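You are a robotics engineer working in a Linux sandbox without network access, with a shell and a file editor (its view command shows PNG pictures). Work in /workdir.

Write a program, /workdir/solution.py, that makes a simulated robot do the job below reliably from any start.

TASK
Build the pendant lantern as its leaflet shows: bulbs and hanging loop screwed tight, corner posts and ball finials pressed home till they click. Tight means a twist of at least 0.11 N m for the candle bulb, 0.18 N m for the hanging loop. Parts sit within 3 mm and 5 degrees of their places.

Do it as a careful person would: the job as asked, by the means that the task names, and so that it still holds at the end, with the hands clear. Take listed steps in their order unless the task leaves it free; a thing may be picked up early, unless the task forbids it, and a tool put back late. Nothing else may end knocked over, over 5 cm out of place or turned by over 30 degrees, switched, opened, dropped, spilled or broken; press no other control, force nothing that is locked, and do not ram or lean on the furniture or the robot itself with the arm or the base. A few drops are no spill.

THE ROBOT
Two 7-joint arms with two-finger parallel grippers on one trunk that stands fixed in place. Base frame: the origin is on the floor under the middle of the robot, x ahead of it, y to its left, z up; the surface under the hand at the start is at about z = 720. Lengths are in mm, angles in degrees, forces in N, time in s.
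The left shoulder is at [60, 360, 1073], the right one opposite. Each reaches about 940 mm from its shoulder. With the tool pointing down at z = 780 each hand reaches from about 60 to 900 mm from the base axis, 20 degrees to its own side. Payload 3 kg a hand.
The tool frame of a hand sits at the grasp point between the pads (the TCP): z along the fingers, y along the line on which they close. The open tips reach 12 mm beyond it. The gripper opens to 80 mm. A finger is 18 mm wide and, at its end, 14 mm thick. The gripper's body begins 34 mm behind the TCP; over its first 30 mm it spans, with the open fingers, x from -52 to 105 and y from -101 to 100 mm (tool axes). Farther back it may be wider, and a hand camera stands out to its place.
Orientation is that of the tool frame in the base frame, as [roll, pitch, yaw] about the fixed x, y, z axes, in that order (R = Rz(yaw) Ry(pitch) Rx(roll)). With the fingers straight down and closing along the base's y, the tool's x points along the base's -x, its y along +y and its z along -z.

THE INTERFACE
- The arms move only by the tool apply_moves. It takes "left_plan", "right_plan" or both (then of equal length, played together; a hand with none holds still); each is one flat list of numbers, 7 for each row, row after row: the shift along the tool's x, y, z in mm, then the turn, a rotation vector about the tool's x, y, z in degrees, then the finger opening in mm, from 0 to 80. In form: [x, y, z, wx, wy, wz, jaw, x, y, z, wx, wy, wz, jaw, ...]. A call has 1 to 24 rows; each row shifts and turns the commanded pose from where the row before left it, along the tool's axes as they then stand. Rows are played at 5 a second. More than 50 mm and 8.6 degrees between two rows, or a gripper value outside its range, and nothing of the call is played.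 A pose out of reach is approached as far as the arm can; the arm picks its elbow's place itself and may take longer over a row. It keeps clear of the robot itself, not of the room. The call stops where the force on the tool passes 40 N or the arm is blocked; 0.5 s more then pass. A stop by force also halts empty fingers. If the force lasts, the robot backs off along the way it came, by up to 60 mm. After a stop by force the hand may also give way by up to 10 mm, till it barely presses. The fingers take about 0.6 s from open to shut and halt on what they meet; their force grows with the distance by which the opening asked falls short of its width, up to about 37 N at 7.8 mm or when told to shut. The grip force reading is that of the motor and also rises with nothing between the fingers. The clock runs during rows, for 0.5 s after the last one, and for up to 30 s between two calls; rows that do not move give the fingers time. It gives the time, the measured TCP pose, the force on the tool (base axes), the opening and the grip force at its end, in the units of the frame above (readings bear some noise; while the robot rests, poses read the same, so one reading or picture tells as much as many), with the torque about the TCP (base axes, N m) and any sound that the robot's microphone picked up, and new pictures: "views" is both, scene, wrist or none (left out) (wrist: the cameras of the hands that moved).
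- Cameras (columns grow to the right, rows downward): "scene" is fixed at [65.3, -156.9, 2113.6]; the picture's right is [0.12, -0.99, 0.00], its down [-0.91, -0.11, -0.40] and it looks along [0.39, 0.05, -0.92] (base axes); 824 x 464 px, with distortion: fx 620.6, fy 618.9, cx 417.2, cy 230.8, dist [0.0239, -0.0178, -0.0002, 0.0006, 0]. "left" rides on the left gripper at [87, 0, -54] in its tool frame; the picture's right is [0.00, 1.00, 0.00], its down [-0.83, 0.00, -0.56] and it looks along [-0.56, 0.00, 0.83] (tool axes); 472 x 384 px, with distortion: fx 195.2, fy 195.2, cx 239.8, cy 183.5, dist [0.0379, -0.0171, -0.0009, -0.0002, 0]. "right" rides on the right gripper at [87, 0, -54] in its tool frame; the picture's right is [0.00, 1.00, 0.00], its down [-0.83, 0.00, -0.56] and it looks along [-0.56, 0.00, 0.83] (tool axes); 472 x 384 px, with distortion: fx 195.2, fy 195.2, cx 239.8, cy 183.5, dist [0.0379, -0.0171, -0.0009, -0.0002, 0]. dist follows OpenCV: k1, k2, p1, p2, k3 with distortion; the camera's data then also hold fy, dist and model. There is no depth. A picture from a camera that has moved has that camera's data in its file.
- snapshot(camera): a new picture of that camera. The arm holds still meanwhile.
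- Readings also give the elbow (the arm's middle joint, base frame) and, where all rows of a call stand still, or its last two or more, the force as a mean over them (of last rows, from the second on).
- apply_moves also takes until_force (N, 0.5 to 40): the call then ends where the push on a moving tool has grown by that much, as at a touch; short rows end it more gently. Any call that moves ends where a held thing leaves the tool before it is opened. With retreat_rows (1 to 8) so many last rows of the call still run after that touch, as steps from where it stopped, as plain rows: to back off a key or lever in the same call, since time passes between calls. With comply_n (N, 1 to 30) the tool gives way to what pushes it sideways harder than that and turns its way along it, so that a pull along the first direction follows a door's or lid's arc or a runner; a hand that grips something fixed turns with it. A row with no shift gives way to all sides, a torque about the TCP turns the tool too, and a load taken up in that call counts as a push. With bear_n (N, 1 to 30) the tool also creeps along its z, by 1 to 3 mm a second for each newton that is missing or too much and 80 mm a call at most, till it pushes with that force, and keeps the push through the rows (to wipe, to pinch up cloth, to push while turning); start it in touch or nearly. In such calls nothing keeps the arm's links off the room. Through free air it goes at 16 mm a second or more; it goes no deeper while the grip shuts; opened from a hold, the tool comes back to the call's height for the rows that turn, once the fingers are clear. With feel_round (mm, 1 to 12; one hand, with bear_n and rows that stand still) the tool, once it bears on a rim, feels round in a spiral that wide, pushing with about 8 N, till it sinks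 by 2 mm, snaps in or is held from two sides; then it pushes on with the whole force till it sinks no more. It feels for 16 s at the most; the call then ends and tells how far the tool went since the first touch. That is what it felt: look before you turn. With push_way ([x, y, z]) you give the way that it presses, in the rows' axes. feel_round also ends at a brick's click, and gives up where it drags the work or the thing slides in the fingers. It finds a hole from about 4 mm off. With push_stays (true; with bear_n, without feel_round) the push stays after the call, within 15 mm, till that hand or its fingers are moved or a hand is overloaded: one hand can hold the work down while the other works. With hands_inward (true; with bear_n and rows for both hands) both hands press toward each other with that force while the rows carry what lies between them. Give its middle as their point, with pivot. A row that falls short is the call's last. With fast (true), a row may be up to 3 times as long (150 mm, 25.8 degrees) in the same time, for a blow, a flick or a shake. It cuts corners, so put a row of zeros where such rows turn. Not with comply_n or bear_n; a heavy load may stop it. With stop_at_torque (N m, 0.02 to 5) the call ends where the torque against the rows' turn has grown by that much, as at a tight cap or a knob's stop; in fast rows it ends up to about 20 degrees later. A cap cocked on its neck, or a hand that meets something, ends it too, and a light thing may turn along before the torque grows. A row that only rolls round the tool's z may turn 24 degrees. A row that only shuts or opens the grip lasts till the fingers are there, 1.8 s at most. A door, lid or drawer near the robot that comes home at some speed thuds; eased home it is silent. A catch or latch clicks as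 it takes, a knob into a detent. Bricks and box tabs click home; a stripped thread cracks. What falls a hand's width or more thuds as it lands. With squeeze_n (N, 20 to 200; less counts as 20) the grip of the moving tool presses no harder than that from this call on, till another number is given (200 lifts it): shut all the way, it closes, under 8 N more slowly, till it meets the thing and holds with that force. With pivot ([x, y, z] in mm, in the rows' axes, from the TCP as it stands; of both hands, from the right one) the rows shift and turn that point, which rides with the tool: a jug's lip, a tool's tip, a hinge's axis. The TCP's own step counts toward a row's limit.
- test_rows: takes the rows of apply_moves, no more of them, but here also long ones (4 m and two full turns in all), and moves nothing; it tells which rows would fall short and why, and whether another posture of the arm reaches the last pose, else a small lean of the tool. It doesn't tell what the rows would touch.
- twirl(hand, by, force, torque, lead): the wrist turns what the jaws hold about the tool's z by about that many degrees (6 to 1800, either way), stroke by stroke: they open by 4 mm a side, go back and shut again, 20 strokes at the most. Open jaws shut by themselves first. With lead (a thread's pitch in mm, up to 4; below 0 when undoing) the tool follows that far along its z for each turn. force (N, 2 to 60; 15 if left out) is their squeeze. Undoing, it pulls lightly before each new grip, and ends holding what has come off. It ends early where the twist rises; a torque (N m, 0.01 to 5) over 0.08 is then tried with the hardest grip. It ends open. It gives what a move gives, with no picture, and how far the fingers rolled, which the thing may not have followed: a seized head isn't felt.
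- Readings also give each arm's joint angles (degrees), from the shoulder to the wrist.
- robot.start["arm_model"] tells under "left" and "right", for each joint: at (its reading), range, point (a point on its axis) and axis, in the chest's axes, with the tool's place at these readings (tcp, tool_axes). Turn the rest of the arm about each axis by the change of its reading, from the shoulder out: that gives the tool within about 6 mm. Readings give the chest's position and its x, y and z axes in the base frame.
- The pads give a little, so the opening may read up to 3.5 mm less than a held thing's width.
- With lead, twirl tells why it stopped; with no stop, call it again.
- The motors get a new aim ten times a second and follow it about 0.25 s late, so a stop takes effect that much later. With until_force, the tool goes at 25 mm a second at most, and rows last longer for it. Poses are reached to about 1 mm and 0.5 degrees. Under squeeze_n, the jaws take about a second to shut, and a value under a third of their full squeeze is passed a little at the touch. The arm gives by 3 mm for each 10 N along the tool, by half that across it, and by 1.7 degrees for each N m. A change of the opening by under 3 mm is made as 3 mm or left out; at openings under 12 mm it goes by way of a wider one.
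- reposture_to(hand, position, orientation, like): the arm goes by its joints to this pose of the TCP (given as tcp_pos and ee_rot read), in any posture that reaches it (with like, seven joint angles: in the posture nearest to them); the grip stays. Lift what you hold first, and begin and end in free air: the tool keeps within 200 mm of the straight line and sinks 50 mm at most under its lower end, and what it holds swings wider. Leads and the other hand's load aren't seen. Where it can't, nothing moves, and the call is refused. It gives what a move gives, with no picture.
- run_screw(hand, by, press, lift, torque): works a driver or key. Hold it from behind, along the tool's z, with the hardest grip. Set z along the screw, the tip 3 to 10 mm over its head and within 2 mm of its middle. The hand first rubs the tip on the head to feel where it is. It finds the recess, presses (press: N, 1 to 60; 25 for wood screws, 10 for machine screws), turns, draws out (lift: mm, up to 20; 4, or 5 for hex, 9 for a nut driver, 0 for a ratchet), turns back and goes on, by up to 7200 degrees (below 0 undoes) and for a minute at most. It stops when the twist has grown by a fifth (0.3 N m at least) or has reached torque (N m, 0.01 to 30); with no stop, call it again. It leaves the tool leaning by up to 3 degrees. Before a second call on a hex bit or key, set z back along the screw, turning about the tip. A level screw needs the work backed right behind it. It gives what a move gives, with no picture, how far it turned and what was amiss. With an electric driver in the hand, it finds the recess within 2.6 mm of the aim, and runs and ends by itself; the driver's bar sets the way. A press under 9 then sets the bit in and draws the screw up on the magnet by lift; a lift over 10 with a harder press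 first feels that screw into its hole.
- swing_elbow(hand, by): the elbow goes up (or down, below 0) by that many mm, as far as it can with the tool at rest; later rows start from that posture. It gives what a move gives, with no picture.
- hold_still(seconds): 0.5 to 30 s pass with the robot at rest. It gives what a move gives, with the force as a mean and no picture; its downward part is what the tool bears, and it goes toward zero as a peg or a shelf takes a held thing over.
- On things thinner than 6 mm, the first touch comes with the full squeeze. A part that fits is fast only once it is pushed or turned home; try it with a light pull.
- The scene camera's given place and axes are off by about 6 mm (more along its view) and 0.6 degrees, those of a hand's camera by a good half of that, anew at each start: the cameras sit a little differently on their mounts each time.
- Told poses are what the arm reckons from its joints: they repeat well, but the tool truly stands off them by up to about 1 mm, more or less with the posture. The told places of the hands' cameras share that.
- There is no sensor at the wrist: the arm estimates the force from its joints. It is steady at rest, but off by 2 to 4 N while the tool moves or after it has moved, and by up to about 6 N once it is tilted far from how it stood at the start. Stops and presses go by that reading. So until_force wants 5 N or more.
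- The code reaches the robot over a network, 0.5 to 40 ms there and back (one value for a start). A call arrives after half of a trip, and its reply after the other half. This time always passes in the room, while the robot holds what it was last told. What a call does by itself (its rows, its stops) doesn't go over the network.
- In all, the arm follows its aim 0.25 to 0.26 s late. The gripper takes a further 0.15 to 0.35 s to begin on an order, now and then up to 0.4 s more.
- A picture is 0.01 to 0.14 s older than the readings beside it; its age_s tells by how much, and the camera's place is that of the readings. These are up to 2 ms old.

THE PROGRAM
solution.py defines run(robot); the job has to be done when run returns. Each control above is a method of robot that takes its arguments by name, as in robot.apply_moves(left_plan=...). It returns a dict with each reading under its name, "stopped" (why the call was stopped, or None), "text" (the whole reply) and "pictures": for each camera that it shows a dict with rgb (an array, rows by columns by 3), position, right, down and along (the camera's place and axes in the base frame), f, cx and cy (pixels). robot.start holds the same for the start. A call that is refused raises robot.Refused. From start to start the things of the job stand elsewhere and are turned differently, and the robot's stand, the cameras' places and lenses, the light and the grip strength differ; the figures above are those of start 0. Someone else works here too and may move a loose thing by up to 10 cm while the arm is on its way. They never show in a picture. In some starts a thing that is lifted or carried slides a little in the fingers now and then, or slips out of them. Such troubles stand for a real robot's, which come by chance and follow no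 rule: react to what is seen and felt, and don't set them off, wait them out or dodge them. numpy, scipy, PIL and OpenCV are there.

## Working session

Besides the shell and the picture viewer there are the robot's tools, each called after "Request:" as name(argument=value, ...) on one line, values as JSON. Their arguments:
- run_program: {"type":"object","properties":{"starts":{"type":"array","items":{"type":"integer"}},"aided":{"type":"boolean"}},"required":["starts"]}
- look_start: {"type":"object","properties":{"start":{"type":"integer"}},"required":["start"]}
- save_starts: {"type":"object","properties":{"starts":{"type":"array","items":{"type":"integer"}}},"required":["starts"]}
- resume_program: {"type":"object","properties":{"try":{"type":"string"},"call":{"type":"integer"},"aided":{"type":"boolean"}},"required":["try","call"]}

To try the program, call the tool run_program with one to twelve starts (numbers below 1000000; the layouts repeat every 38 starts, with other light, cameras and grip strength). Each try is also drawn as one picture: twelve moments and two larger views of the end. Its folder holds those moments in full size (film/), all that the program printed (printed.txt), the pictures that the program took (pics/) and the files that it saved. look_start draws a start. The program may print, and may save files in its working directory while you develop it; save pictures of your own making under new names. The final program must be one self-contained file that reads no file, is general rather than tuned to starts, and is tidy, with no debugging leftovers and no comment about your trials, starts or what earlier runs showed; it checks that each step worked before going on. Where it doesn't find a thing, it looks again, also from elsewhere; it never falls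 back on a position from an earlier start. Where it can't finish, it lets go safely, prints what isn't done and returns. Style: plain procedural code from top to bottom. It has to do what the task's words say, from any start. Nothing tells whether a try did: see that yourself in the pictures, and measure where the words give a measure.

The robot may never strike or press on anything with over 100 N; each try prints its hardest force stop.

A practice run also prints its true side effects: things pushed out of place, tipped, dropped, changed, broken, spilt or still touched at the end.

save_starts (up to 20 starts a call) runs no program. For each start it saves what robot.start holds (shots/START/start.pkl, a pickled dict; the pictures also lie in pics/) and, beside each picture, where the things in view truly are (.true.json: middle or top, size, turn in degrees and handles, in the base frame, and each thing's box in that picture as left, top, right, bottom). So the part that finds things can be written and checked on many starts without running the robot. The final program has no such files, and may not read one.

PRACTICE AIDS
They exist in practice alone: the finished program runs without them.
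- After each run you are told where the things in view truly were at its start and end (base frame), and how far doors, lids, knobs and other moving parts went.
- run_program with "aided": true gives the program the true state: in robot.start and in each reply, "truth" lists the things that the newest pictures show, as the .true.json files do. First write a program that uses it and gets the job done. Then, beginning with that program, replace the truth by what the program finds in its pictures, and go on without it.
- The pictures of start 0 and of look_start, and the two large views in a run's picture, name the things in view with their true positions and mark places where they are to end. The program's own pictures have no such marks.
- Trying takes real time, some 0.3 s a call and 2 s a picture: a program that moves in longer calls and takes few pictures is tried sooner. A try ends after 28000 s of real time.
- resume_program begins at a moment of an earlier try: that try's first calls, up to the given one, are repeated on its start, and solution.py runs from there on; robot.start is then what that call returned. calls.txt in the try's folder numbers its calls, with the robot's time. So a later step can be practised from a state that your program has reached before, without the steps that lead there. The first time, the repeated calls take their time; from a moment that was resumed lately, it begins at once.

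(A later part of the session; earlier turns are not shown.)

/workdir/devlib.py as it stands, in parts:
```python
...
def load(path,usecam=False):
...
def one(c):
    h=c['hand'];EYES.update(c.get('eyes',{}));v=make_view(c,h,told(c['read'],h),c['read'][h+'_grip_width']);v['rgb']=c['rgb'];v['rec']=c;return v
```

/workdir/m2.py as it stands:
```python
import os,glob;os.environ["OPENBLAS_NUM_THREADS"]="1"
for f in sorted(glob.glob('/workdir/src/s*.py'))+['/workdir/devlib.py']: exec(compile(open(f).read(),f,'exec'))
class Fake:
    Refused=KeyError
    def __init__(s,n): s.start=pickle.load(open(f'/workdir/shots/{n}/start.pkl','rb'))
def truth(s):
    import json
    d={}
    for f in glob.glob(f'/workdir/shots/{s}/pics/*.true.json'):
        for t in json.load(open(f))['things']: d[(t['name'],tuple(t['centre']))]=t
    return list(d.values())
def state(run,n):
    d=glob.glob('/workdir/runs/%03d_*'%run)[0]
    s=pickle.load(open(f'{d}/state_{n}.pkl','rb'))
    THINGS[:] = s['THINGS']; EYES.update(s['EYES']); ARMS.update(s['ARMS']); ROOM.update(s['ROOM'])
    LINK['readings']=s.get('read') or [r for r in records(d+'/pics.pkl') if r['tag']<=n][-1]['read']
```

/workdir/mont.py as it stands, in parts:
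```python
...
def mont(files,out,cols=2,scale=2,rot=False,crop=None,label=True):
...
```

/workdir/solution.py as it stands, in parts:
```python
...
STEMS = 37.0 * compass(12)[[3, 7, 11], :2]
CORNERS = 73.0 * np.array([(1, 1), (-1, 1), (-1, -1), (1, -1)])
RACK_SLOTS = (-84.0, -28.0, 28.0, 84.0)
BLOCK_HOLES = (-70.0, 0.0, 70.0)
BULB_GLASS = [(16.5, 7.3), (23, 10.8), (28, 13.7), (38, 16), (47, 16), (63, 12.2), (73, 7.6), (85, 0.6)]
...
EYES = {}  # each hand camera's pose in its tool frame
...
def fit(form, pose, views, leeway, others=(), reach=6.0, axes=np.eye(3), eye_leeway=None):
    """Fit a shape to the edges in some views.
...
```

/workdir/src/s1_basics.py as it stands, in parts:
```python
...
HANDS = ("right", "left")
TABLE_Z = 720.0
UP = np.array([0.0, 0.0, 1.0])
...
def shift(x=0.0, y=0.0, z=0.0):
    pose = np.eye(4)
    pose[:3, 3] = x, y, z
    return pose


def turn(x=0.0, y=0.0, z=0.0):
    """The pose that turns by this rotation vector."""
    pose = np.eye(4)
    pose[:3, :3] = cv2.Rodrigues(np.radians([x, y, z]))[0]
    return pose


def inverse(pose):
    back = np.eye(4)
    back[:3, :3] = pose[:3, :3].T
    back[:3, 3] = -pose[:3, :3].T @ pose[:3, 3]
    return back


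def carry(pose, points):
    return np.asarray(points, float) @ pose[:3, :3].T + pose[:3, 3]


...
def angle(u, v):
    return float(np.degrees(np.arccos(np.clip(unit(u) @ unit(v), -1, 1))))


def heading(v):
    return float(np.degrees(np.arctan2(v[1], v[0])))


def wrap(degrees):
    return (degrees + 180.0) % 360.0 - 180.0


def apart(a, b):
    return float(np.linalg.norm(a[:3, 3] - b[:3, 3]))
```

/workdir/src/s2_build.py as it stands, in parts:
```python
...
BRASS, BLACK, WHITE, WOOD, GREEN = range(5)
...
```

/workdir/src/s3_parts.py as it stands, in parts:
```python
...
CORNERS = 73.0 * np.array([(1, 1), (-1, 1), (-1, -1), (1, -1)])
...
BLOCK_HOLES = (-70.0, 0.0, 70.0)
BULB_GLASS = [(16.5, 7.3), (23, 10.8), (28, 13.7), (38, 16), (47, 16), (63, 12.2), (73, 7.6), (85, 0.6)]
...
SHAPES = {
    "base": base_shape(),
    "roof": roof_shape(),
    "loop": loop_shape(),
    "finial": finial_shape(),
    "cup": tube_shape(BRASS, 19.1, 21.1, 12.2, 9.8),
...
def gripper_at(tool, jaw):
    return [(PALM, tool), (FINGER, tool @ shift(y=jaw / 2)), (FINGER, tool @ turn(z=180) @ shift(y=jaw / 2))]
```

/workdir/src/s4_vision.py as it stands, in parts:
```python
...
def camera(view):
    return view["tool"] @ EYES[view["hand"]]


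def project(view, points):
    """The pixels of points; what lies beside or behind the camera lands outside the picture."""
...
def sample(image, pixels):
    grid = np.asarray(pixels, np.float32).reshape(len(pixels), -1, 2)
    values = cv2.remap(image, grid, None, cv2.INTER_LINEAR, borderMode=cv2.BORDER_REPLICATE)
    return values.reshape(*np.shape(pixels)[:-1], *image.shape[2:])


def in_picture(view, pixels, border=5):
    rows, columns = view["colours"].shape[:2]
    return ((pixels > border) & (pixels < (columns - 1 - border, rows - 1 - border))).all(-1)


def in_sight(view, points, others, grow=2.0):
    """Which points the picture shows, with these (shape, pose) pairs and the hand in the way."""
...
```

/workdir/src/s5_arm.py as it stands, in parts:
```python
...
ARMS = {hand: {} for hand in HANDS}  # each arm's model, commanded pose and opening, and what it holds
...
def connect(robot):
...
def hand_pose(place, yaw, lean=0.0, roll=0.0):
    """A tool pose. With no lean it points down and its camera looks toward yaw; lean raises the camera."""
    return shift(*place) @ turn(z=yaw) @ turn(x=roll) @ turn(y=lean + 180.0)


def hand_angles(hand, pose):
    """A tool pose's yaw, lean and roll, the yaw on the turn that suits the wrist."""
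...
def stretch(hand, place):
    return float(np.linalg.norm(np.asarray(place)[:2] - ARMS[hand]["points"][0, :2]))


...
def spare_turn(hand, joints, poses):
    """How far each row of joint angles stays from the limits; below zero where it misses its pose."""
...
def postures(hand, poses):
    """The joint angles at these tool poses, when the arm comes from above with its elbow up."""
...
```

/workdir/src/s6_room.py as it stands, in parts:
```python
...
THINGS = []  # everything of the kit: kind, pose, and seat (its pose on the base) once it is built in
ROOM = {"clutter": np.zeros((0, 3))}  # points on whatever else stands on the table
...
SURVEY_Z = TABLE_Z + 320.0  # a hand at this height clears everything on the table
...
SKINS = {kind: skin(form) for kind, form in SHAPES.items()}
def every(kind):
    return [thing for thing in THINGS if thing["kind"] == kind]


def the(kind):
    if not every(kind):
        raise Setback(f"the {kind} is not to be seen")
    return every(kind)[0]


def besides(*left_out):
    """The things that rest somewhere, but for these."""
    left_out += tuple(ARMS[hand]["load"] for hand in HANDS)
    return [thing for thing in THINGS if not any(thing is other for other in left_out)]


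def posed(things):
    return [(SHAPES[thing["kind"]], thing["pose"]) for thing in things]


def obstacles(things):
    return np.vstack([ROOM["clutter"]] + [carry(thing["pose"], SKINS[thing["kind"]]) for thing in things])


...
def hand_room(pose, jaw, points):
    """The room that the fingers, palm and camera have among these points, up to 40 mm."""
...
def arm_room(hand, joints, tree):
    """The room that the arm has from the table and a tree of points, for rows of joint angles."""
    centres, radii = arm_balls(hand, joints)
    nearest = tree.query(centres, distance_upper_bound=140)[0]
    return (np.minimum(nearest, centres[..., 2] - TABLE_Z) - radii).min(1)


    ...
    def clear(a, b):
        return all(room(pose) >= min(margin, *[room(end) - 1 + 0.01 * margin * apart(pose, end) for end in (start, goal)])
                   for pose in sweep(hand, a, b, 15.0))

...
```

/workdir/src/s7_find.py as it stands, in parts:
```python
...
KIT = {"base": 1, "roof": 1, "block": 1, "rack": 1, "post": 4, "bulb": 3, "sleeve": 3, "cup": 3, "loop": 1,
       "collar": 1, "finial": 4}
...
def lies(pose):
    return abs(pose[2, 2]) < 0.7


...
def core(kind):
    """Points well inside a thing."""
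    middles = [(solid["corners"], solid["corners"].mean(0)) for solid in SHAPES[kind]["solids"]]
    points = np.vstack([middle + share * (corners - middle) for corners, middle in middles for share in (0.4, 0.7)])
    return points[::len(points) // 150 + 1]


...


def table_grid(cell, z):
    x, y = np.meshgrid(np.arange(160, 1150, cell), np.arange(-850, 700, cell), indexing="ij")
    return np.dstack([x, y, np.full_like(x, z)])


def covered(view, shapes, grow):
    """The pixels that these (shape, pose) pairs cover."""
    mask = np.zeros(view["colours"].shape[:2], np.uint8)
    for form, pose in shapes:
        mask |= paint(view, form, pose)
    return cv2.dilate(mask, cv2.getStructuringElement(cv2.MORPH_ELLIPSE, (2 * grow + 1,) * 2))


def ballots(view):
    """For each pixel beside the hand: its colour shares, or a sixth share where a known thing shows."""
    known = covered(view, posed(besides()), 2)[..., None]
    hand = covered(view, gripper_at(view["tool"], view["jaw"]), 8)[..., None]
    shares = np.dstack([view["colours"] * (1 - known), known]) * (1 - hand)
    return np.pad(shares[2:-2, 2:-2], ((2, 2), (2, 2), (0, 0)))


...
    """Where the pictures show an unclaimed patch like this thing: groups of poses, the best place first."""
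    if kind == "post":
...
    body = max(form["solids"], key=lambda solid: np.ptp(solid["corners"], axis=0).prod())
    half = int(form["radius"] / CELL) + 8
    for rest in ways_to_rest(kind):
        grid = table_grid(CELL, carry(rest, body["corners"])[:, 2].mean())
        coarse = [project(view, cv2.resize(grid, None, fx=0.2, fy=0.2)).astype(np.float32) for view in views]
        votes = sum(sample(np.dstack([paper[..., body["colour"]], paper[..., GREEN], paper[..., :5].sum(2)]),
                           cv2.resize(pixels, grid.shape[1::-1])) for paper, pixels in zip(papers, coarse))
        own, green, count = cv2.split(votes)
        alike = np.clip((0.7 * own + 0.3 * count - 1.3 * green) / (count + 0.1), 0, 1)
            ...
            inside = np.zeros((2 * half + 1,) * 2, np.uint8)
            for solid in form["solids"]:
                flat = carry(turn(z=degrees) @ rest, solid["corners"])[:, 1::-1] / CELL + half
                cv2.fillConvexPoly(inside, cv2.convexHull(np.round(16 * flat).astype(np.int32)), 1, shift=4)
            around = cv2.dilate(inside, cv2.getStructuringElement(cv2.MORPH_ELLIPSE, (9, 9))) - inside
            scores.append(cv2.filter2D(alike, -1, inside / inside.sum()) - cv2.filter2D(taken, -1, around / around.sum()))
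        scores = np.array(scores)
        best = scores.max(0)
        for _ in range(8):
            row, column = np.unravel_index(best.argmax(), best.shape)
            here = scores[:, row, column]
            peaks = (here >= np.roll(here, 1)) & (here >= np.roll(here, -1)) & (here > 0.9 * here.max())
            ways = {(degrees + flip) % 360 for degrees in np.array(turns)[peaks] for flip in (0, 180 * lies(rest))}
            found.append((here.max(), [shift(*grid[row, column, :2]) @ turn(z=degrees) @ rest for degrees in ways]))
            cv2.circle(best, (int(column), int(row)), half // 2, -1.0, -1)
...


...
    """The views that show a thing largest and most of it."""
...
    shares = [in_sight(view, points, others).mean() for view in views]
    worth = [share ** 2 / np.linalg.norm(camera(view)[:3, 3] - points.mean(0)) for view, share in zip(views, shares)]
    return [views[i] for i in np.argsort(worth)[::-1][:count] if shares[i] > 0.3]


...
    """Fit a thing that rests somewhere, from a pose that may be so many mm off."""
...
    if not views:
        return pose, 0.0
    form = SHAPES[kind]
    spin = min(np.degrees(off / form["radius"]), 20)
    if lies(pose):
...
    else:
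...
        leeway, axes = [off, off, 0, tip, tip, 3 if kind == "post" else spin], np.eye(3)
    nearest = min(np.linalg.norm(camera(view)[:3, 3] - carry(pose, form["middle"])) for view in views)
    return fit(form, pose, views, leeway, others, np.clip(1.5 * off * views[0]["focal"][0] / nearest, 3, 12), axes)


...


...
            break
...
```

```bash
cd /workdir && python3 - <<'EOF'
s=open('src/s7_find.py').read()
a=s.index('def best_views')
s=s[:a]+'''def best_views(kind, pose, views, others, count):
    """The views that show a thing largest and most of it."""
    points = carry(pose, CORES[kind])
    shares = [in_sight(view, points, others).mean() for view in views]
    worth = [share ** 2 / np.linalg.norm(camera(view)[:3, 3] - points.mean(0)) for view, share in zip(views, shares)]
    return [views[i] for i in np.argsort(worth)[::-1][:count] if shares[i] > 0.3]


def fit_resting(kind, pose, views, others, off=5.0, count=3):
    """Fit a thing that rests somewhere, from a pose that may be so many mm off."""
    views = best_views(kind, pose, views, others, count)
    if not views:
        return pose, 0.0
    form = SHAPES[kind]
    spin = min(np.degrees(off / form["radius"]), 20)
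    if lies(pose):
        leeway, axes = [off, off, 0.2, 0, 5 if kind == "bulb" else 0.5, spin], turn(z=heading(pose[:3, 2]))[:3, :3]
    else:
        tip = 1.0 if kind == "post" else 0
        leeway, axes = [off, off, 0, tip, tip, 3 if kind == "post" else spin], np.eye(3)
    nearest = min(np.linalg.norm(camera(view)[:3, 3] - carry(pose, form["middle"])) for view in views)
    return fit(form, pose, views, leeway, others, np.clip(1.5 * off * views[0]["focal"][0] / nearest, 3, 12), axes)


def middle_of(kind, pose):
    return carry(pose, SHAPES[kind]["middle"])


def locate(kind, views, count=3):
    """Add the missing things of this kind to the known ones, as far as the views show them."""
    missing, others, found = KIT[kind] - len(every(kind)), posed(besides()), []
    for poses in likely_poses(kind, views) if missing else []:
        pose, agree = max((fit_resting(kind, pose, views, others, count=count) for pose in poses), key=lambda pair: pair[1])
        taken = [thing["pose"] for thing in besides() if thing["kind"] == kind] + [pose for pose, _ in found]
        DEBUG.append((kind, round(agree, 2)))
        if agree > 0.5 and all(np.linalg.norm(middle_of(kind, pose) - middle_of(kind, other)) > 14 for other in taken):
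            found.append((pose, agree))
        if sum(agree > 0.7 for _, agree in found) == missing:
            break
    found.sort(key=lambda pair: -pair[1])
    THINGS.extend({"kind": kind, "pose": pose, "seat": None} for pose, _ in found[:missing])


def map_clutter(views):
    """Find the table's top, and what stands on it besides the kit."""
    cell, papers = 10.0, [ballots(view) for view in views]

    def votes(z):
        shares = sum(sample(paper, project(view, table_grid(cell, z))) for paper, view in zip(papers, views))
        return shares[..., GREEN], (shares[..., GREEN] < 0.5) & (shares[..., :4].sum(2) >= shares[..., 5])

    grid, (green, taken) = table_grid(cell, TABLE_Z), votes(TABLE_Z + 4)
    green = cv2.morphologyEx((green > 0.9).astype(np.uint8), cv2.MORPH_OPEN, np.ones((5, 5))) > 0
    ROOM["table"] = cv2.boxPoints(cv2.minAreaRect(grid[green][:, :2].astype(np.float32)))
    wall = grid[..., 0] > np.sort(ROOM["table"][:, 0])[2] - 20
    taken &= within_table(grid) > 15
    taken = (cv2.morphologyEx(taken.astype(np.uint8), cv2.MORPH_OPEN, np.ones((3, 3))) > 0) | wall
    leaflets = np.logical_and.accumulate(taken[::-1])[::-1] & ~wall  # they lean back toward the wall
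    slope = np.where(leaflets, 10 + 1.6 * cell * np.cumsum(leaflets, axis=0), np.inf)
    points = []
    for height in np.arange(4, SURVEY_Z - TABLE_Z - 30, 14):
        above = taken & (votes(TABLE_Z + height + 14)[1] | leaflets | wall) & (slope > height + 14)
        inner = cv2.erode(above.astype(np.uint8), np.ones((3, 3))) > 0
        points.append(grid[taken & ~inner] + height * UP)
        taken = above
    ROOM["clutter"] = np.vstack(points)


def within_table(points):
    """How far points lie inside the table's edge."""
    edges = ConvexHull(ROOM["table"]).equations
    return -(np.asarray(points)[..., :2] @ edges[:, :2].T + edges[:, 2]).max(-1)
DEBUG = []
'''
s=s.replace('''def likely_poses(kind, views, papers):
    """Where the pictures show an unclaimed patch like this thing: groups of poses, the best place first."""
    form, found = SHAPES[kind], []
''','''def likely_poses(kind, views):
    """Where the pictures show an unclaimed patch like this thing: groups of poses, the best place first."""
    if kind == "post":
        yield from ([rack["pose"] @ shift(x, 0, RACK_FLOOR)] for rack in every("rack") for x in RACK_SLOTS)
    form, papers, found = SHAPES[kind], [ballots(view) for view in views], []
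''')
s=s.replace("for _ in range(4):\n            row","for _ in range(8):\n            row")
s=s.replace("    return [(score, poses) for score, poses in sorted(found, key=lambda pair: -pair[0]) if score > 0.2]","    yield from (poses for score, poses in sorted(found, key=lambda pair: -pair[0]) if score > 0.15)")
s=s.replace('''    return points[::len(points) // 150 + 1]
''','''    return points[::len(points) // 150 + 1]


CORES = {kind: core(kind) for kind in KIT}
''')
open('src/s7_find.py','w').write(s)
s=open('src/s3_parts.py').read()
s=s.replace("RACK_SLOTS = (-84.0, -28.0, 28.0, 84.0)\n","RACK_SLOTS, RACK_FLOOR = (-84.0, -28.0, 28.0, 84.0), 8.0\n")
open('src/s3_parts.py','w').write(s)
EOF
cat > tdet.py <<'EOF'
exec(open('m2.py').read())
import sys
NAMES={'lantern base':'base','drip cup':'cup','candle sleeve':'sleeve','lantern roof':'roof','crown collar':'collar','candle bulb':'bulb','corner post':'post','ball finial':'finial'}
ims=[]
for n in map(int,sys.argv[1:]):
    EYES.clear();TINTS.clear();THINGS.clear();DEBUG.clear();connect(Fake(n))
    V=load(glob.glob(f'runs/02[23]_start{n}')[0]+'/pics.pkl');t0=time.time()
    locate('base',V,1);b=the('base')
    for h,lee in zip(HANDS,([5,5,0,0,0,2],[0]*6)):
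        b['pose'],ag=fit(SHAPES['base'],b['pose'],[v for v in V if v['hand']==h],lee,reach=8,eye_leeway=[4,4,4,.5,.5,.5]);print(h,'%.2f'%ag,end=' ')
    for k in KIT: locate(k,V)
    t1=time.time();map_clutter(V)
    print('start',n,len(THINGS),'t %.1f %.1f'%(t1-t0,time.time()-t1),len(ROOM['clutter']))
    print(' '.join('%s%.0f'%(k[:2],100*a) for k,a in DEBUG))
    out=[];d0=None
    for t in sorted(truth(n),key=lambda t:'base' not in t['name']):
        k=NAMES.get(t['name'])
        if k and every(k):
            th=min(every(k),key=lambda x:np.linalg.norm(carry(x['pose'],SHAPES[k]['middle'])-t['centre']))
            d=(carry(th['pose'],SHAPES[k]['middle'])-t['centre'])[:2];d0=d if d0 is None else d0
            a=wrap(heading(th['pose'][:3,2 if lies(th['pose']) else 0])-t['yaw']-dict(base=0,bulb=73,finial=-99)[k]) if k in('base','bulb','finial') else 0
            if np.linalg.norm(d-d0)>4 or abs(a)>8: out.append('%s %s %.0f'%(k[:2],d-d0,a))
    print('   ERR',d0,' | '.join(sorted(out)))
    pickle.dump(dict(THINGS=THINGS,ROOM=ROOM),open(f'v/world{n}.pkl','wb'))
    im=np.full((340,520,3),255,np.uint8);f=lambda p:(int((700-p[1])/3),int((1170-p[0])/3))
    cv2.polylines(im,[np.array([f(p) for p in ROOM['table']])],True,(0,150,0))
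    for p in ROOM['clutter']: cv2.circle(im,f(p),1,tuple(int(c) for c in cv2.applyColorMap(np.uint8([[(p[2]-720)*.85]]),cv2.COLORMAP_JET)[0,0]),-1)
    for t in THINGS:
        for p in carry(t['pose'],SKINS[t['kind']]): im[f(p)[::-1]]=0
    ims.append(im)
mont(ims,'v/a.png',cols=3,scale=1)
EOF
python3 tdet.py 0 1 2 5 6 7 8 9 10
```

```text
right 0.84 left 0.76 start 0 23 t 12.2 0.3 8363
ba84 ro97 bl87 ra82 po83 po71 po83 po86 bu83 bu82 bu84 sl87 sl5 sl85 sl96 cu96 cu86 cu99 lo28 lo26 lo30 lo25 lo47 lo81 co100 fi89 fi82 fi75 fi82
   ERR [5.31 0.39] 
right 0.82 left 0.81 start 1 23 t 11.8 0.3 9836
ba86 ro97 bl98 ra79 po97 po95 po77 po82 bu82 bu81 bu67 bu32 bu34 bu0 bu35 bu31 sl95 sl43 sl49 sl90 sl98 cu96 cu96 cu94 lo31 lo35 lo42 lo25 lo86 co99 fi73 fi86 fi79 fi80
   ERR [-2.05 -3.13] 
right 0.80 left 0.80 start 2 23 t 12.6 0.3 9687
ba70 ba37 ba20 ba4 ba21 ba26 ba15 ba3 ro96 bl98 ra86 po81 po96 po92 po86 bu87 bu84 bu76 sl96 sl86 sl91 cu96 cu91 cu96 lo30 lo27 lo33 lo37 lo43 lo92 co97 fi70 fi67 fi76 fi76 fi57 fi34 fi65 fi49 fi40 fi27 fi24 fi24 fi23 fi61
   ERR [-1.46  1.12] 
right 0.80 left 0.83 start 5 23 t 12.1 0.3 9731
ba69 ba33 ba11 ba21 ba18 ba21 ro98 bl98 ra94 po92 po72 po92 po89 bu75 bu87 bu62 bu0 bu18 bu23 bu34 bu0 sl94 sl93 sl94 cu88 cu95 cu92 lo25 lo26 lo35 lo40 lo92 co99 fi81 fi86 fi87 fi77
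   ERR [-0.1 -0.8] 
right 0.79 left 0.82 start 6 23 t 12.4 0.3 9734
ba66 ba37 ba20 ba19 ba14 ba15 ba15 ro97 bl92 ra90 po89 po95 po91 po90 bu87 bu84 bu79 sl97 sl95 sl95 cu95 cu95 cu97 lo41 lo38 lo40 lo29 lo88 co100 fi70 fi88 fi82 fi81 fi73 fi26 fi45 fi41 fi35 fi25 fi40 fi27 fi29 fi28
   ERR [ 1.31 -1.71] bu [ 0.19 -2.5 ] 18 | bu [-4.6  2.7] -163
right 0.81 left 0.79 start 7 23 t 11.9 0.3 10735
ba87 ro96 bl89 ra83 po90 po97 po96 po90 bu81 bu82 bu85 sl94 sl93 sl92 cu97 cu90 cu97 lo20 lo28 lo25 lo36 lo42 lo91 co99 fi83 fi69 fi82 fi76 fi45 fi51 fi55 fi32 fi22 fi28 fi25 fi23
   ERR [2.03 0.92] fi [ 1.24 -0.98] 178
right 0.84 left 0.72 start 8 23 t 11.6 0.3 9346
ba87 ro97 bl97 ra70 po87 po76 po65 po96 bu87 bu92 bu79 sl96 sl92 sl84 cu96 cu93 cu95 lo35 lo88 co92 fi77 fi62 fi85 fi78 fi69 fi51 fi43 fi42 fi36 fi44 fi64 fi50 fi24 fi24
   ERR [-2.74 -4.05] fi [-0.33 -0.49] -176
right 0.78 left 0.83 start 9 23 t 12.0 0.3 8022
ba81 ro99 bl94 ra89 po91 po86 po63 po68 po0 po0 po0 bu79 bu79 bu77 sl94 sl95 sl86 cu98 cu87 cu94 lo25 lo29 lo28 lo34 lo33 lo85 co96 fi81 fi82 fi85 fi78
   ERR [1.8  0.51] fi [1.24 0.46] -79
right 0.80 left 0.83 start 10 23 t 10.6 0.3 10066
ba83 ro99 bl78 ra94 po94 po97 po93 po89 bu84 bu82 bu90 sl92 sl98 sl83 cu86 cu95 cu84 lo39 lo29 lo23 lo84 co99 fi92 fi92 fi90 fi37 fi76
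   ERR [3.8  0.67] bu [0.8  1.42] -164
```

View /workdir/v/a.png

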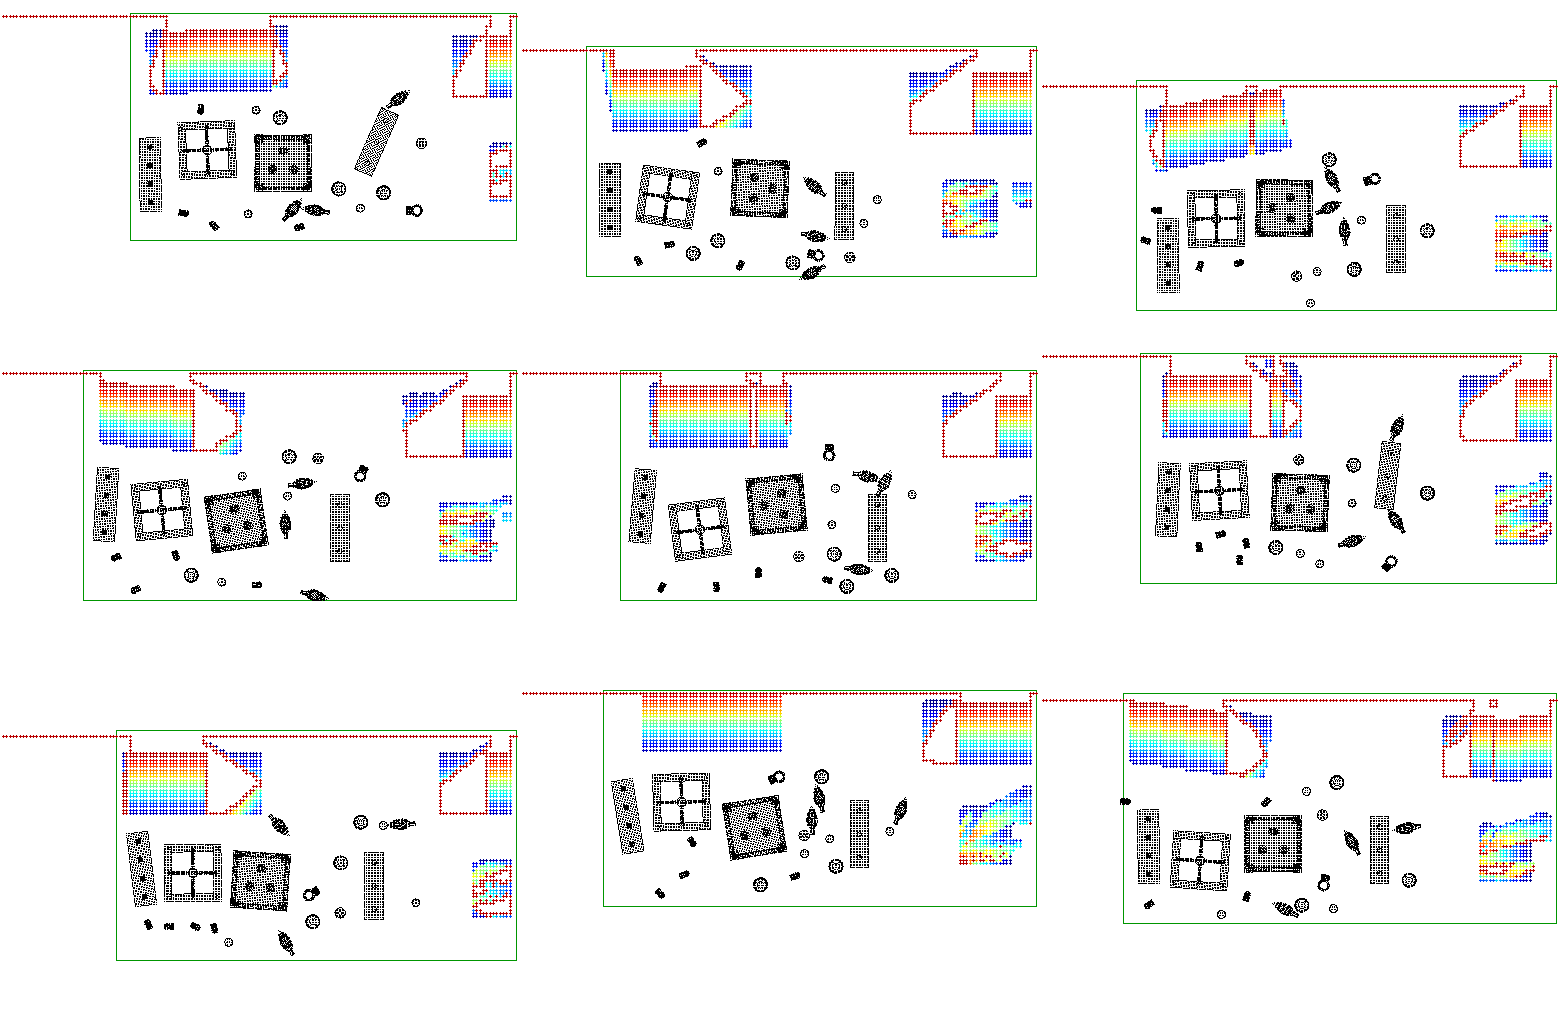

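```bash
cd /workdir && python3 - <<'EOF'
s=open('src/s7_find.py').read()
a=s.index('def locate(');b=s.index('def within_table')
s=s[:a]+'''def locate(kind, views, count=3):
    """Add the missing things of this kind to the known ones, as far as the views show them."""
    missing, others, found = KIT[kind] - len(every(kind)), posed(besides()), []
    for score, poses in likely_poses(kind, views) if missing else []:
        pose, agree = max((fit_resting(kind, pose, views, others, count=count) for pose in poses), key=lambda pair: pair[1])
        taken = [thing["pose"] for thing in besides() if thing["kind"] == kind] + [pose for pose, _, _ in found]
        DEBUG.append((kind, round(agree, 2)))
        if agree > 0.5 and all(np.linalg.norm(middle_of(kind, pose) - middle_of(kind, other)) > 14 for other in taken):
            found.append((pose, agree, score))
        if sum(agree > 0.65 for _, agree, _ in found) == missing:
            break
    found.sort(key=lambda one: -one[1] - one[2])
    THINGS.extend({"kind": kind, "pose": pose, "seat": None} for pose, _, _ in found[:missing])


def map_clutter(views):
    """Find the table's top, and what stands on it besides the kit."""
    cell, papers = 10.0, [ballots(view) for view in views]

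    def votes(z):
        return sum(sample(paper, project(view, table_grid(cell, z))) for paper, view in zip(papers, views))

    def filled(shares):
        return (shares[..., GREEN] < 0.5) & (shares[..., :4].sum(2) >= shares[..., 5])

    def opened(mask, size):
        return cv2.morphologyEx(mask.astype(np.uint8), cv2.MORPH_OPEN, np.ones((size, size))) > 0

    grid, shares = table_grid(cell, TABLE_Z), votes(TABLE_Z + 4)
    ROOM["table"] = cv2.boxPoints(cv2.minAreaRect(grid[opened(shares[..., GREEN] > 0.9, 5)][:, :2].astype(np.float32)))
    wall = grid[..., 0] > np.sort(ROOM["table"][:, 0])[2] - 20
    taken = opened(filled(shares) & (within_table(grid) > 15), 3)
    wooden = opened(taken & (shares[..., WOOD] > 0.4 * shares.sum(2)), 2)
    leaflets = taken & ~wall & (cv2.dilate(wooden.astype(np.uint8), np.ones((25, 25))) == 0)
    count = np.cumsum(taken, axis=0)
    depth = cell * (count - np.maximum.accumulate(np.where(taken, 0, count), axis=0))
    taken, points = taken | wall, []
    for height in np.arange(4, 290, 14):  # a leaflet leans back; the rest is as high as the views allow
        above = taken & np.where(leaflets, 1.6 * depth > height + 4, filled(votes(TABLE_Z + height + 14)) | wall)
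        points.append(grid[taken & (cv2.erode(above.astype(np.uint8), np.ones((3, 3))) == 0)] + height * UP)
        taken = above
    ROOM["clutter"] = np.vstack(points)


'''+s[b:]
s=s.replace('''yield from ([rack["pose"] @ shift(x, 0, RACK_FLOOR)] for''','''yield from ((1, [rack["pose"] @ shift(x, 0, RACK_FLOOR)]) for''')
s=s.replace("yield from (poses for score, poses in sorted(found, key=lambda pair: -pair[0]) if score > 0.15)","yield from sorted((pair for pair in found if pair[0] > 0.15), key=lambda pair: -pair[0])")
open('src/s7_find.py','w').write(s)
EOF
cat > src/s8_plan.py <<'EOF'


# ---------------------------------------------------------------- planning

MIDDLE = np.zeros((1, 2))
# The leaflet's steps. Heights are those of a part's foot over the table: where it meets what takes it,
# how low the hand brings it, and where it ends. It is gripped so far up its axis, where it is so wide.
STEPS = {
    "cup": dict(places=STEMS, mouth=90, low=50, seat=22, grip=[12], width=42),
    "sleeve": dict(places=STEMS, mouth=90, low=34.5, seat=34.2, grip=[45], width=24),
    "bulb": dict(places=STEMS, mouth=90, low=82.5, seat=75.3, grip=[42, 50, 34], width=32),
    "post": dict(places=CORNERS, mouth=30.3, low=10, seat=8.5, grip=[166], width=12),
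    "roof": dict(places=MIDDLE, mouth=203.5, low=183.5, seat=183.5, grip=[52], width=28),
    "finial": dict(places=CORNERS, mouth=203.5, low=196, seat=194, grip=[14], width=18),
    "collar": dict(places=MIDDLE, mouth=254.5, low=235.5, seat=235.5, grip=[12], width=31),
    "loop": dict(places=MIDDLE, mouth=254.5, low=253.5, seat=247.5, grip=[8], width=24.5),
}
LIFT = 45.0


def over_table(tool):
    """The tool pose raised as far as the finger tips need."""
    lowest = carry(tool, [(x, 0, z) for x in (-9, 9) for z in (-7, 12)])[:, 2].min()
    return shift(z=max(TABLE_Z + 1.6 - lowest, 0)) @ tool


def grips(kind, pose):
    """The ways to grip a thing as it rests: (cost, its pose in the tool frame)."""
    if lies(pose):
        level = heading(pose[2, :3])
        leans = {-45: 0, -35: 1, -55: 1, -70: 2, -90: 1, -110: 2, -130: 3, 90: 1, 75: 1, 105: 2, 120: 2, 135: 3}
        ways = itertools.product((level, level + 180), leans.items())
    else:
        ways = itertools.product(range(0, 360, 90 if kind in ("post", "loop") else 15),
                                 {0: 0, 15: 1.5, 30: 3, 45: 5, -15: 2.5, -30: 5}.items())
    found = []
    for (spin, (lean, cost)), (rank, height) in itertools.product(ways, enumerate(STEPS[kind]["grip"])):
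        tool = over_table(pose @ hand_pose((0, 0, height), spin, lean))
        if tool[2, 2] < -0.4:
            found.append((cost + 2 * rank, inverse(tool) @ pose))
    return found


def strain(hand, tools, rise, jaw, points):
    """For each tool pose, how tight it is to stand there and to rise from there; infinite where the arm can't."""
    _, first, again = np.unique(np.round(tools, 2).reshape(-1, 16) + 0.0, axis=0, return_index=True, return_inverse=True)
    tools, costs = np.array(tools)[first], np.full(len(first), np.inf)
    near = points[np.linalg.norm(points[:, :2] - tools[0, :2, 3], axis=1) < 230 + np.ptp(tools[:, :2, 3], axis=0).max()]
    rooms = np.array([40.0 * (stretch(hand, tool[:3, 3]) < 900) for tool in tools])
    for up in np.linspace(0, rise, 4):
        for i in np.flatnonzero(rooms > 1):
            rooms[i] = min(rooms[i], hand_room(shift(z=up) @ tools[i], jaw, near))
    free = rooms > 1
    if free.any():
        both = np.concatenate([tools[free], shift(z=rise) @ tools[free]])
        joints = postures(hand, both)
        spare = spare_turn(hand, joints, both).reshape(2, -1).min(0)
        arm = arm_room(hand, joints, cKDTree(points)).reshape(2, -1).min(0)
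        costs[free] = np.where((spare > 4) & (arm > 8), 15 / rooms[free] + 40 / np.maximum(spare, 1) + 40 / np.maximum(arm, 1),
                               np.inf)
    return costs[again.ravel()]


def takes(kind, pose, points):
    """The ways to take a thing up: (cost, hand, grip)."""
    ways, found = grips(kind, pose), []
    for hand in HANDS:
        costs = strain(hand, [pose @ inverse(grip) for _, grip in ways], LIFT, STEPS[kind]["width"] + 6, points)
        found += [(cost + more, hand, grip) for (cost, grip), more in zip(ways, costs) if more < np.inf]
    return found


def carries(kind, pose, ends, rise, points):
    """The ways to bring a thing to one of these poses, the easiest first: (cost, hand, grip, end)."""
    ways, found = takes(kind, pose, points), []
    for hand in HANDS:
        pairs = [(cost, grip, end) for cost, which, grip in ways if which == hand for end in ends]
        if pairs:
            costs = strain(hand, [end @ inverse(grip) for _, grip, end in pairs], rise, STEPS[kind]["width"] + 6, points)
            found += [(cost + more + angle(pose[:3, :3] @ grip[1, :3], end[:3, :3] @ grip[1, :3]) / 200, hand, grip, end)
                      for (cost, grip, end), more in zip(pairs, costs) if more < np.inf]
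    return sorted(found, key=lambda way: way[0])


def carries_to_seat(kind, pose, place, points):
    step = STEPS[kind]
    low = the("base")["pose"] @ shift(*place, step["low"])
    ends = [low @ turn(z=degrees) for degrees in range(0, 360, 90 if kind in ("post", "roof") else 15)]
    return carries(kind, pose, ends, step["mouth"] - step["low"] + 15, points)


def outlook(thing):
    """The obstacles that there will be when it is this thing's turn."""
    kinds = list(STEPS)[:list(STEPS).index(thing["kind"]) + 1]
    built = [{"kind": kind, "pose": the("base")["pose"] @ shift(*place, STEPS[kind]["seat"])}
             for kind in kinds for place in seat_order(kind)]
    return obstacles(built[:-1] + [other for other in besides(thing) if other["kind"] not in kinds])


def seat_order(kind):
    """A step's places, the one farthest from the shoulder nearest to the rack first."""
    return sorted(STEPS[kind]["places"], key=lambda place: -stretch("left", carry(the("base")["pose"], (*place, 0))))


def free_spots(thing):
    """Places on the table with room to set a thing down, the roomy and near ones first."""
    grid = table_grid(20.0, TABLE_Z).reshape(-1, 3)
    grid = grid[within_table(grid) > SHAPES[thing["kind"]]["radius"] + 15]
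    room = cKDTree(obstacles(besides(thing))[:, :2]).query(grid[:, :2])[0] - SHAPES[thing["kind"]]["radius"]
    far = np.array([min(stretch(hand, place) for hand in HANDS) for place in grid])
    worth = np.minimum(room, 50) - 0.05 * np.linalg.norm(grid - thing["pose"][:3, 3], axis=1) - 0.2 * np.maximum(far - 620, 0)
    spots = []
    for i in np.argsort(-worth):
        if room[i] > 8 and len(spots) < 12 and all(np.linalg.norm(grid[i] - spot) > 70 for spot in spots):
            spots.append(grid[i])
    return spots


def carries_aside(thing, place):
    """Ways to set a thing down where it can be taken to its place from."""
    kind, now, later = thing["kind"], obstacles(besides(thing)), outlook(thing)
    if kind == "post":
        vacant = [corner for corner in CORNERS if not np.array_equal(corner, place)]
        stops = [the("base")["pose"] @ shift(*corner, STEPS[kind]["low"]) for corner in vacant]
        stops += [rack["pose"] @ shift(x, 0, RACK_FLOOR) for rack in every("rack") for x in RACK_SLOTS]
        groups = [[stop @ turn(z=degrees) for degrees in range(0, 360, 90)] for stop in stops
                  if all(apart(stop, post["pose"]) > 20 for post in every(kind))]
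        later = now
    else:
        centred = shift(*-middle_of(kind, thing["pose"])[:2]) @ thing["pose"]
        groups = [[shift(*spot[:2]) @ turn(z=degrees) @ centred for degrees in range(0, 360, 45)] for spot in free_spots(thing)]
    found = []
    for ends in groups:
        ways = carries(kind, thing["pose"], ends, LIFT, now)
        for end in ends:
            way = next((way for way in ways if way[3] is end), None)
            onward = way and carries_to_seat(kind, end, place, later)
            if onward:
                found.append((way[0] + onward[0][0], *way[1:]))
        if len(found) > 5:
            break
    return sorted(found, key=lambda way: way[0])
EOF
cat > tplan.py <<'EOF'
exec(open('m2.py').read())
import sys
def lam(g): return round(hand_angles('left',inverse(g))[1])
for n in map(int,sys.argv[1:]):
    connect(Fake(n));w=pickle.load(open(f'v/world{n}.pkl','rb'));THINGS[:]=w['THINGS'];ROOM.update(w['ROOM']);t0=time.time()
    out=['start %d base %s'%(n,the('base')['pose'][:2,3].round())]
    for t in THINGS:
        if t['kind'] in STEPS and not takes(t['kind'],t['pose'],outlook(t)):
            a=carries_aside(t,seat_order(t['kind'])[-1]);out.append('EARLY %s %s %s'%(t['kind'],t['pose'][:2,3].round(),'ok' if a else 'NONE'))
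            if a: t['pose']=a[0][3]
    for k in STEPS:
        for pl in seat_order(k):
            loose=[t for t in every(k) if t['seat'] is None]
            ws=[(w[0],t,w) for t in loose for w in carries_to_seat(k,t['pose'],pl,obstacles(besides(t)))[:1]]
            if ws: c,t,w=min(ws,key=lambda x:x[0]);out.append('%s %s%d:%.0f'%(k[:2],w[1][0],lam(w[2]),c))
            else:
                for t in loose:
                    a=carries_aside(t,pl)
                    if a: break
                out.append('ASIDE %s %s %s'%(k,t['pose'][:2,3].round(),'%s%d:%.0f'%(a[0][1][0],lam(a[0][2]),a[0][0]) if a else 'NONE'))
            t['seat']=shift(*pl,STEPS[k]['seat']);t['pose']=the('base')['pose']@t['seat']
    print(' | '.join(out),'t%.0f'%(time.time()-t0),flush=True)
EOF
(python3 tdet.py 0 1 2 5 6 > /tmp/d1.txt; python3 tplan.py 0 1 2 5 6 > /tmp/p1.txt 2>&1) & python3 tdet.py 7 8 9 10 > /tmp/d2.txt; python3 tplan.py 7 8 9 10; wait; cat /tmp/p1.txt; grep -h start /tmp/d?.txt; python3 -c "
exec(open('m2.py').read());connect(Fake(0));print(ARMS['left']['range'].T,ARMS['right']['range'].T)"
```

```text
start 7 base [682. -80.] | EARLY collar [810. -76.] ok | cu r0:5 | cu r0:6 | cu r0:6 | sl r0:5 | sl r0:5 | sl l0:5 | bu r-55:7 | bu r-70:8 | ASIDE bulb [ 868. -353.] r120:17 | po l30:8 | po l0:5 | po l0:3 | po l0:2 | ro l0:4 | fi r90:7 | fi l-90:7 | fi l90:7 | fi r105:9 | co r0:7 | lo r90:9 t58
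start 8 base [567. -81.] | cu r0:5 | cu l0:6 | cu r0:6 | sl r0:5 | sl r0:6 | sl r0:6 | bu r90:5 | bu l90:5 | bu r90:13 | po r0:4 | po l0:3 | po l0:3 | po l0:3 | ro l0:3 | fi r90:7 | fi l-90:7 | fi l90:8 | fi l75:8 | co r0:7 | ASIDE loop [ 539. -253.] r135:18 t43
start 9 base [727.  -3.] | EARLY loop [869. -50.] NONE | cu r15:7 | cu r0:7 | cu r30:11 | sl r0:7 | sl r0:5 | sl r0:6 | bu r90:9 | bu r90:7 | bu r105:13 | po l30:8 | po l0:4 | po l0:4 | po l0:4 | ro l0:4 | fi r75:8 | fi l-90:6 | fi l105:10 | fi r-35:12 | co r-15:10 | ASIDE loop [869. -50.] NONE t30
start 10 base [679.   1.] | EARLY finial [813.  12.] NONE | cu r0:6 | cu l0:6 | cu r-15:11 | sl r0:5 | sl l0:5 | sl r15:8 | bu r-45:5 | bu r90:7 | bu r90:9 | po l15:6 | po l0:3 | po l0:3 | po l0:2 | ro l0:3 | fi r-90:8 | fi l90:7 | fi l90:8 | ASIDE finial [813.  12.] NONE | co r-15:11 | ASIDE loop [ 583. -157.] l-55:17 t37
start 0 base [ 680. -150.] | cu r0:6 | cu r0:6 | cu r15:9 | sl r0:5 | sl r0:5 | sl r15:9 | bu r90:8 | bu l75:8 | ASIDE bulb [ 848. -462.] r120:14 | po r0:5 | po l15:5 | po l15:5 | po l0:2 | ro l15:5 | fi r-90:7 | fi l-90:8 | fi l75:9 | fi l75:10 | co r0:6 | lo r90:8 t39
start 1 base [605. -20.] | EARLY finial [735. 165.] NONE | cu r0:5 | cu r0:5 | cu l0:6 | sl l0:5 | sl r0:6 | sl r0:6 | bu r-45:6 | bu l-70:9 | bu l105:14 | po l0:4 | po l0:3 | po l0:3 | po l0:4 | ro l0:3 | fi r-90:6 | fi l-90:8 | fi r-90:8 | ASIDE finial [735. 165.] NONE | co l0:6 | lo r90:10 t40
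start 2 base [546. -33.] | EARLY finial [539. 337.] NONE | cu l0:5 | cu r0:6 | cu r0:6 | sl l0:5 | sl l0:5 | sl r0:6 | bu r90:6 | bu r90:6 | bu r90:8 | po r0:3 | po r0:3 | po l0:4 | po r0:3 | ro l0:3 | fi r90:8 | fi l75:9 | fi r90:9 | ASIDE finial [539. 337.] NONE | co l0:6 | lo r90:9 t41
start 5 base [627.  -9.] | cu r0:6 | cu r0:6 | cu r15:7 | sl r0:5 | sl r0:5 | sl r0:6 | bu r75:6 | bu r-45:8 | bu r-45:22 | po l0:4 | po l0:3 | po l0:3 | po l0:3 | ro l0:3 | fi r-90:7 | fi l-90:8 | fi l90:9 | fi l105:10 | co r0:7 | lo r90:10 t37
start 6 base [676. -70.] | EARLY loop [ 854. -228.] ok | cu r0:6 | cu r0:6 | cu l0:7 | sl r0:5 | sl r0:5 | sl r0:5 | bu r90:8 | bu r75:6 | bu r90:8 | po l30:8 | po l0:4 | po l0:3 | po l0:2 | ro l0:3 | fi r90:7 | fi l-90:7 | fi l90:6 | fi r90:7 | co r0:7 | lo r90:9 t44
right 0.84 left 0.76 start 0 23 t 13.6 0.4 7579
right 0.82 left 0.81 start 1 23 t 12.9 0.3 9532
right 0.80 left 0.80 start 2 23 t 14.5 0.4 8942
right 0.80 left 0.83 start 5 23 t 14.0 0.4 9488
right 0.79 left 0.82 start 6 23 t 14.1 0.4 9009
right 0.81 left 0.79 start 7 23 t 13.2 0.4 9519
right 0.84 left 0.72 start 8 23 t 12.9 0.3 8681
right 0.78 left 0.83 start 9 23 t 15.4 0.4 7787
right 0.80 left 0.83 start 10 23 t 13.5 0.4 9006
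[[-164.  -99. -164.    6. -164.  -33. -209.]
 [ 164.   99.  164.  174.  164.  179.  119.]] [[-164.  -99. -164.    6. -164.  -33. -209.]
 [ 164.   99.  164.  174.  164.  179.  119.]]
```

```bash
cd /workdir && cat > t.py <<'EOF'
exec(open('m2.py').read())
for n in (0,1,5,6,8,9,10):
    EYES.clear();TINTS.clear();connect(Fake(n));w=pickle.load(open(f'v/world{n}.pkl','rb'));THINGS[:]=w['THINGS'];ROOM.update(w['ROOM'])
    V=load(glob.glob(f'runs/02[23]_start{n}')[0]+'/pics.pkl');V=[v for v in V if v['hand']=='left']
    fit(SHAPES['base'],the('base')['pose'],V,[0]*6,reach=8,eye_leeway=[4,4,4,.5,.5,.5])
    C=ROOM['clutter'];by=the('base')['pose'][1,3];C=C[(C[:,1]>by+30)&(C[:,1]<by+330)]
    ys=np.unique(C[:,1]);xs=[C[C[:,1]==y,0].min() for y in ys];k,c=np.polyfit(ys,xs,1)
    Y,S=np.meshgrid(np.arange(by+30,by+330,2),np.arange(5,260,2));best=[]
    for lean in np.arange(15,50,1.):
      for dx in np.arange(-16,12,2):
        P=np.dstack([k*Y+c+dx+S*np.sin(np.radians(lean)),Y,720+S*np.cos(np.radians(lean))])
        I=[];M=[]
        for v in V:
            if 'm' not in v: v['m']=covered(v,gripper_at(v['tool'],v['jaw']),10);g=np.log(v['tones'][...,0]+6);v['g']=cv2.GaussianBlur(g,(0,0),1)-cv2.GaussianBlur(g,(0,0),6)
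            px=project(v,P);M.append(in_picture(v,px)&(sample(v['m'],px)==0));I.append(sample(v['g'],px)*M[-1])
        num=sum((I[i]*I[j]).sum() for i in range(6) for j in range(i));den=sum(((I[i]**2+I[j]**2)*M[i]*M[j]).sum()/2 for i in range(6) for j in range(i))
        best.append((round(num/den,2),lean,dx))
    print(n,'foot',round(k*by+c),max(best))
EOF
python3 t.py
```

```text
0 foot 903 (np.float32(0.98), np.float64(32.0), np.int64(-10))
1 foot 794 (np.float32(0.97), np.float64(31.0), np.int64(-12))
5 foot 833 (np.float32(0.98), np.float64(31.0), np.int64(-12))
6 foot 850 (np.float32(0.98), np.float64(31.0), np.int64(-8))
8 foot 770 (np.float32(0.87), np.float64(31.0), np.int64(-10))
9 foot 960 (np.float32(0.99), np.float64(31.0), np.int64(-10))
10 foot 873 (np.float32(0.99), np.float64(32.0), np.int64(-12))
```

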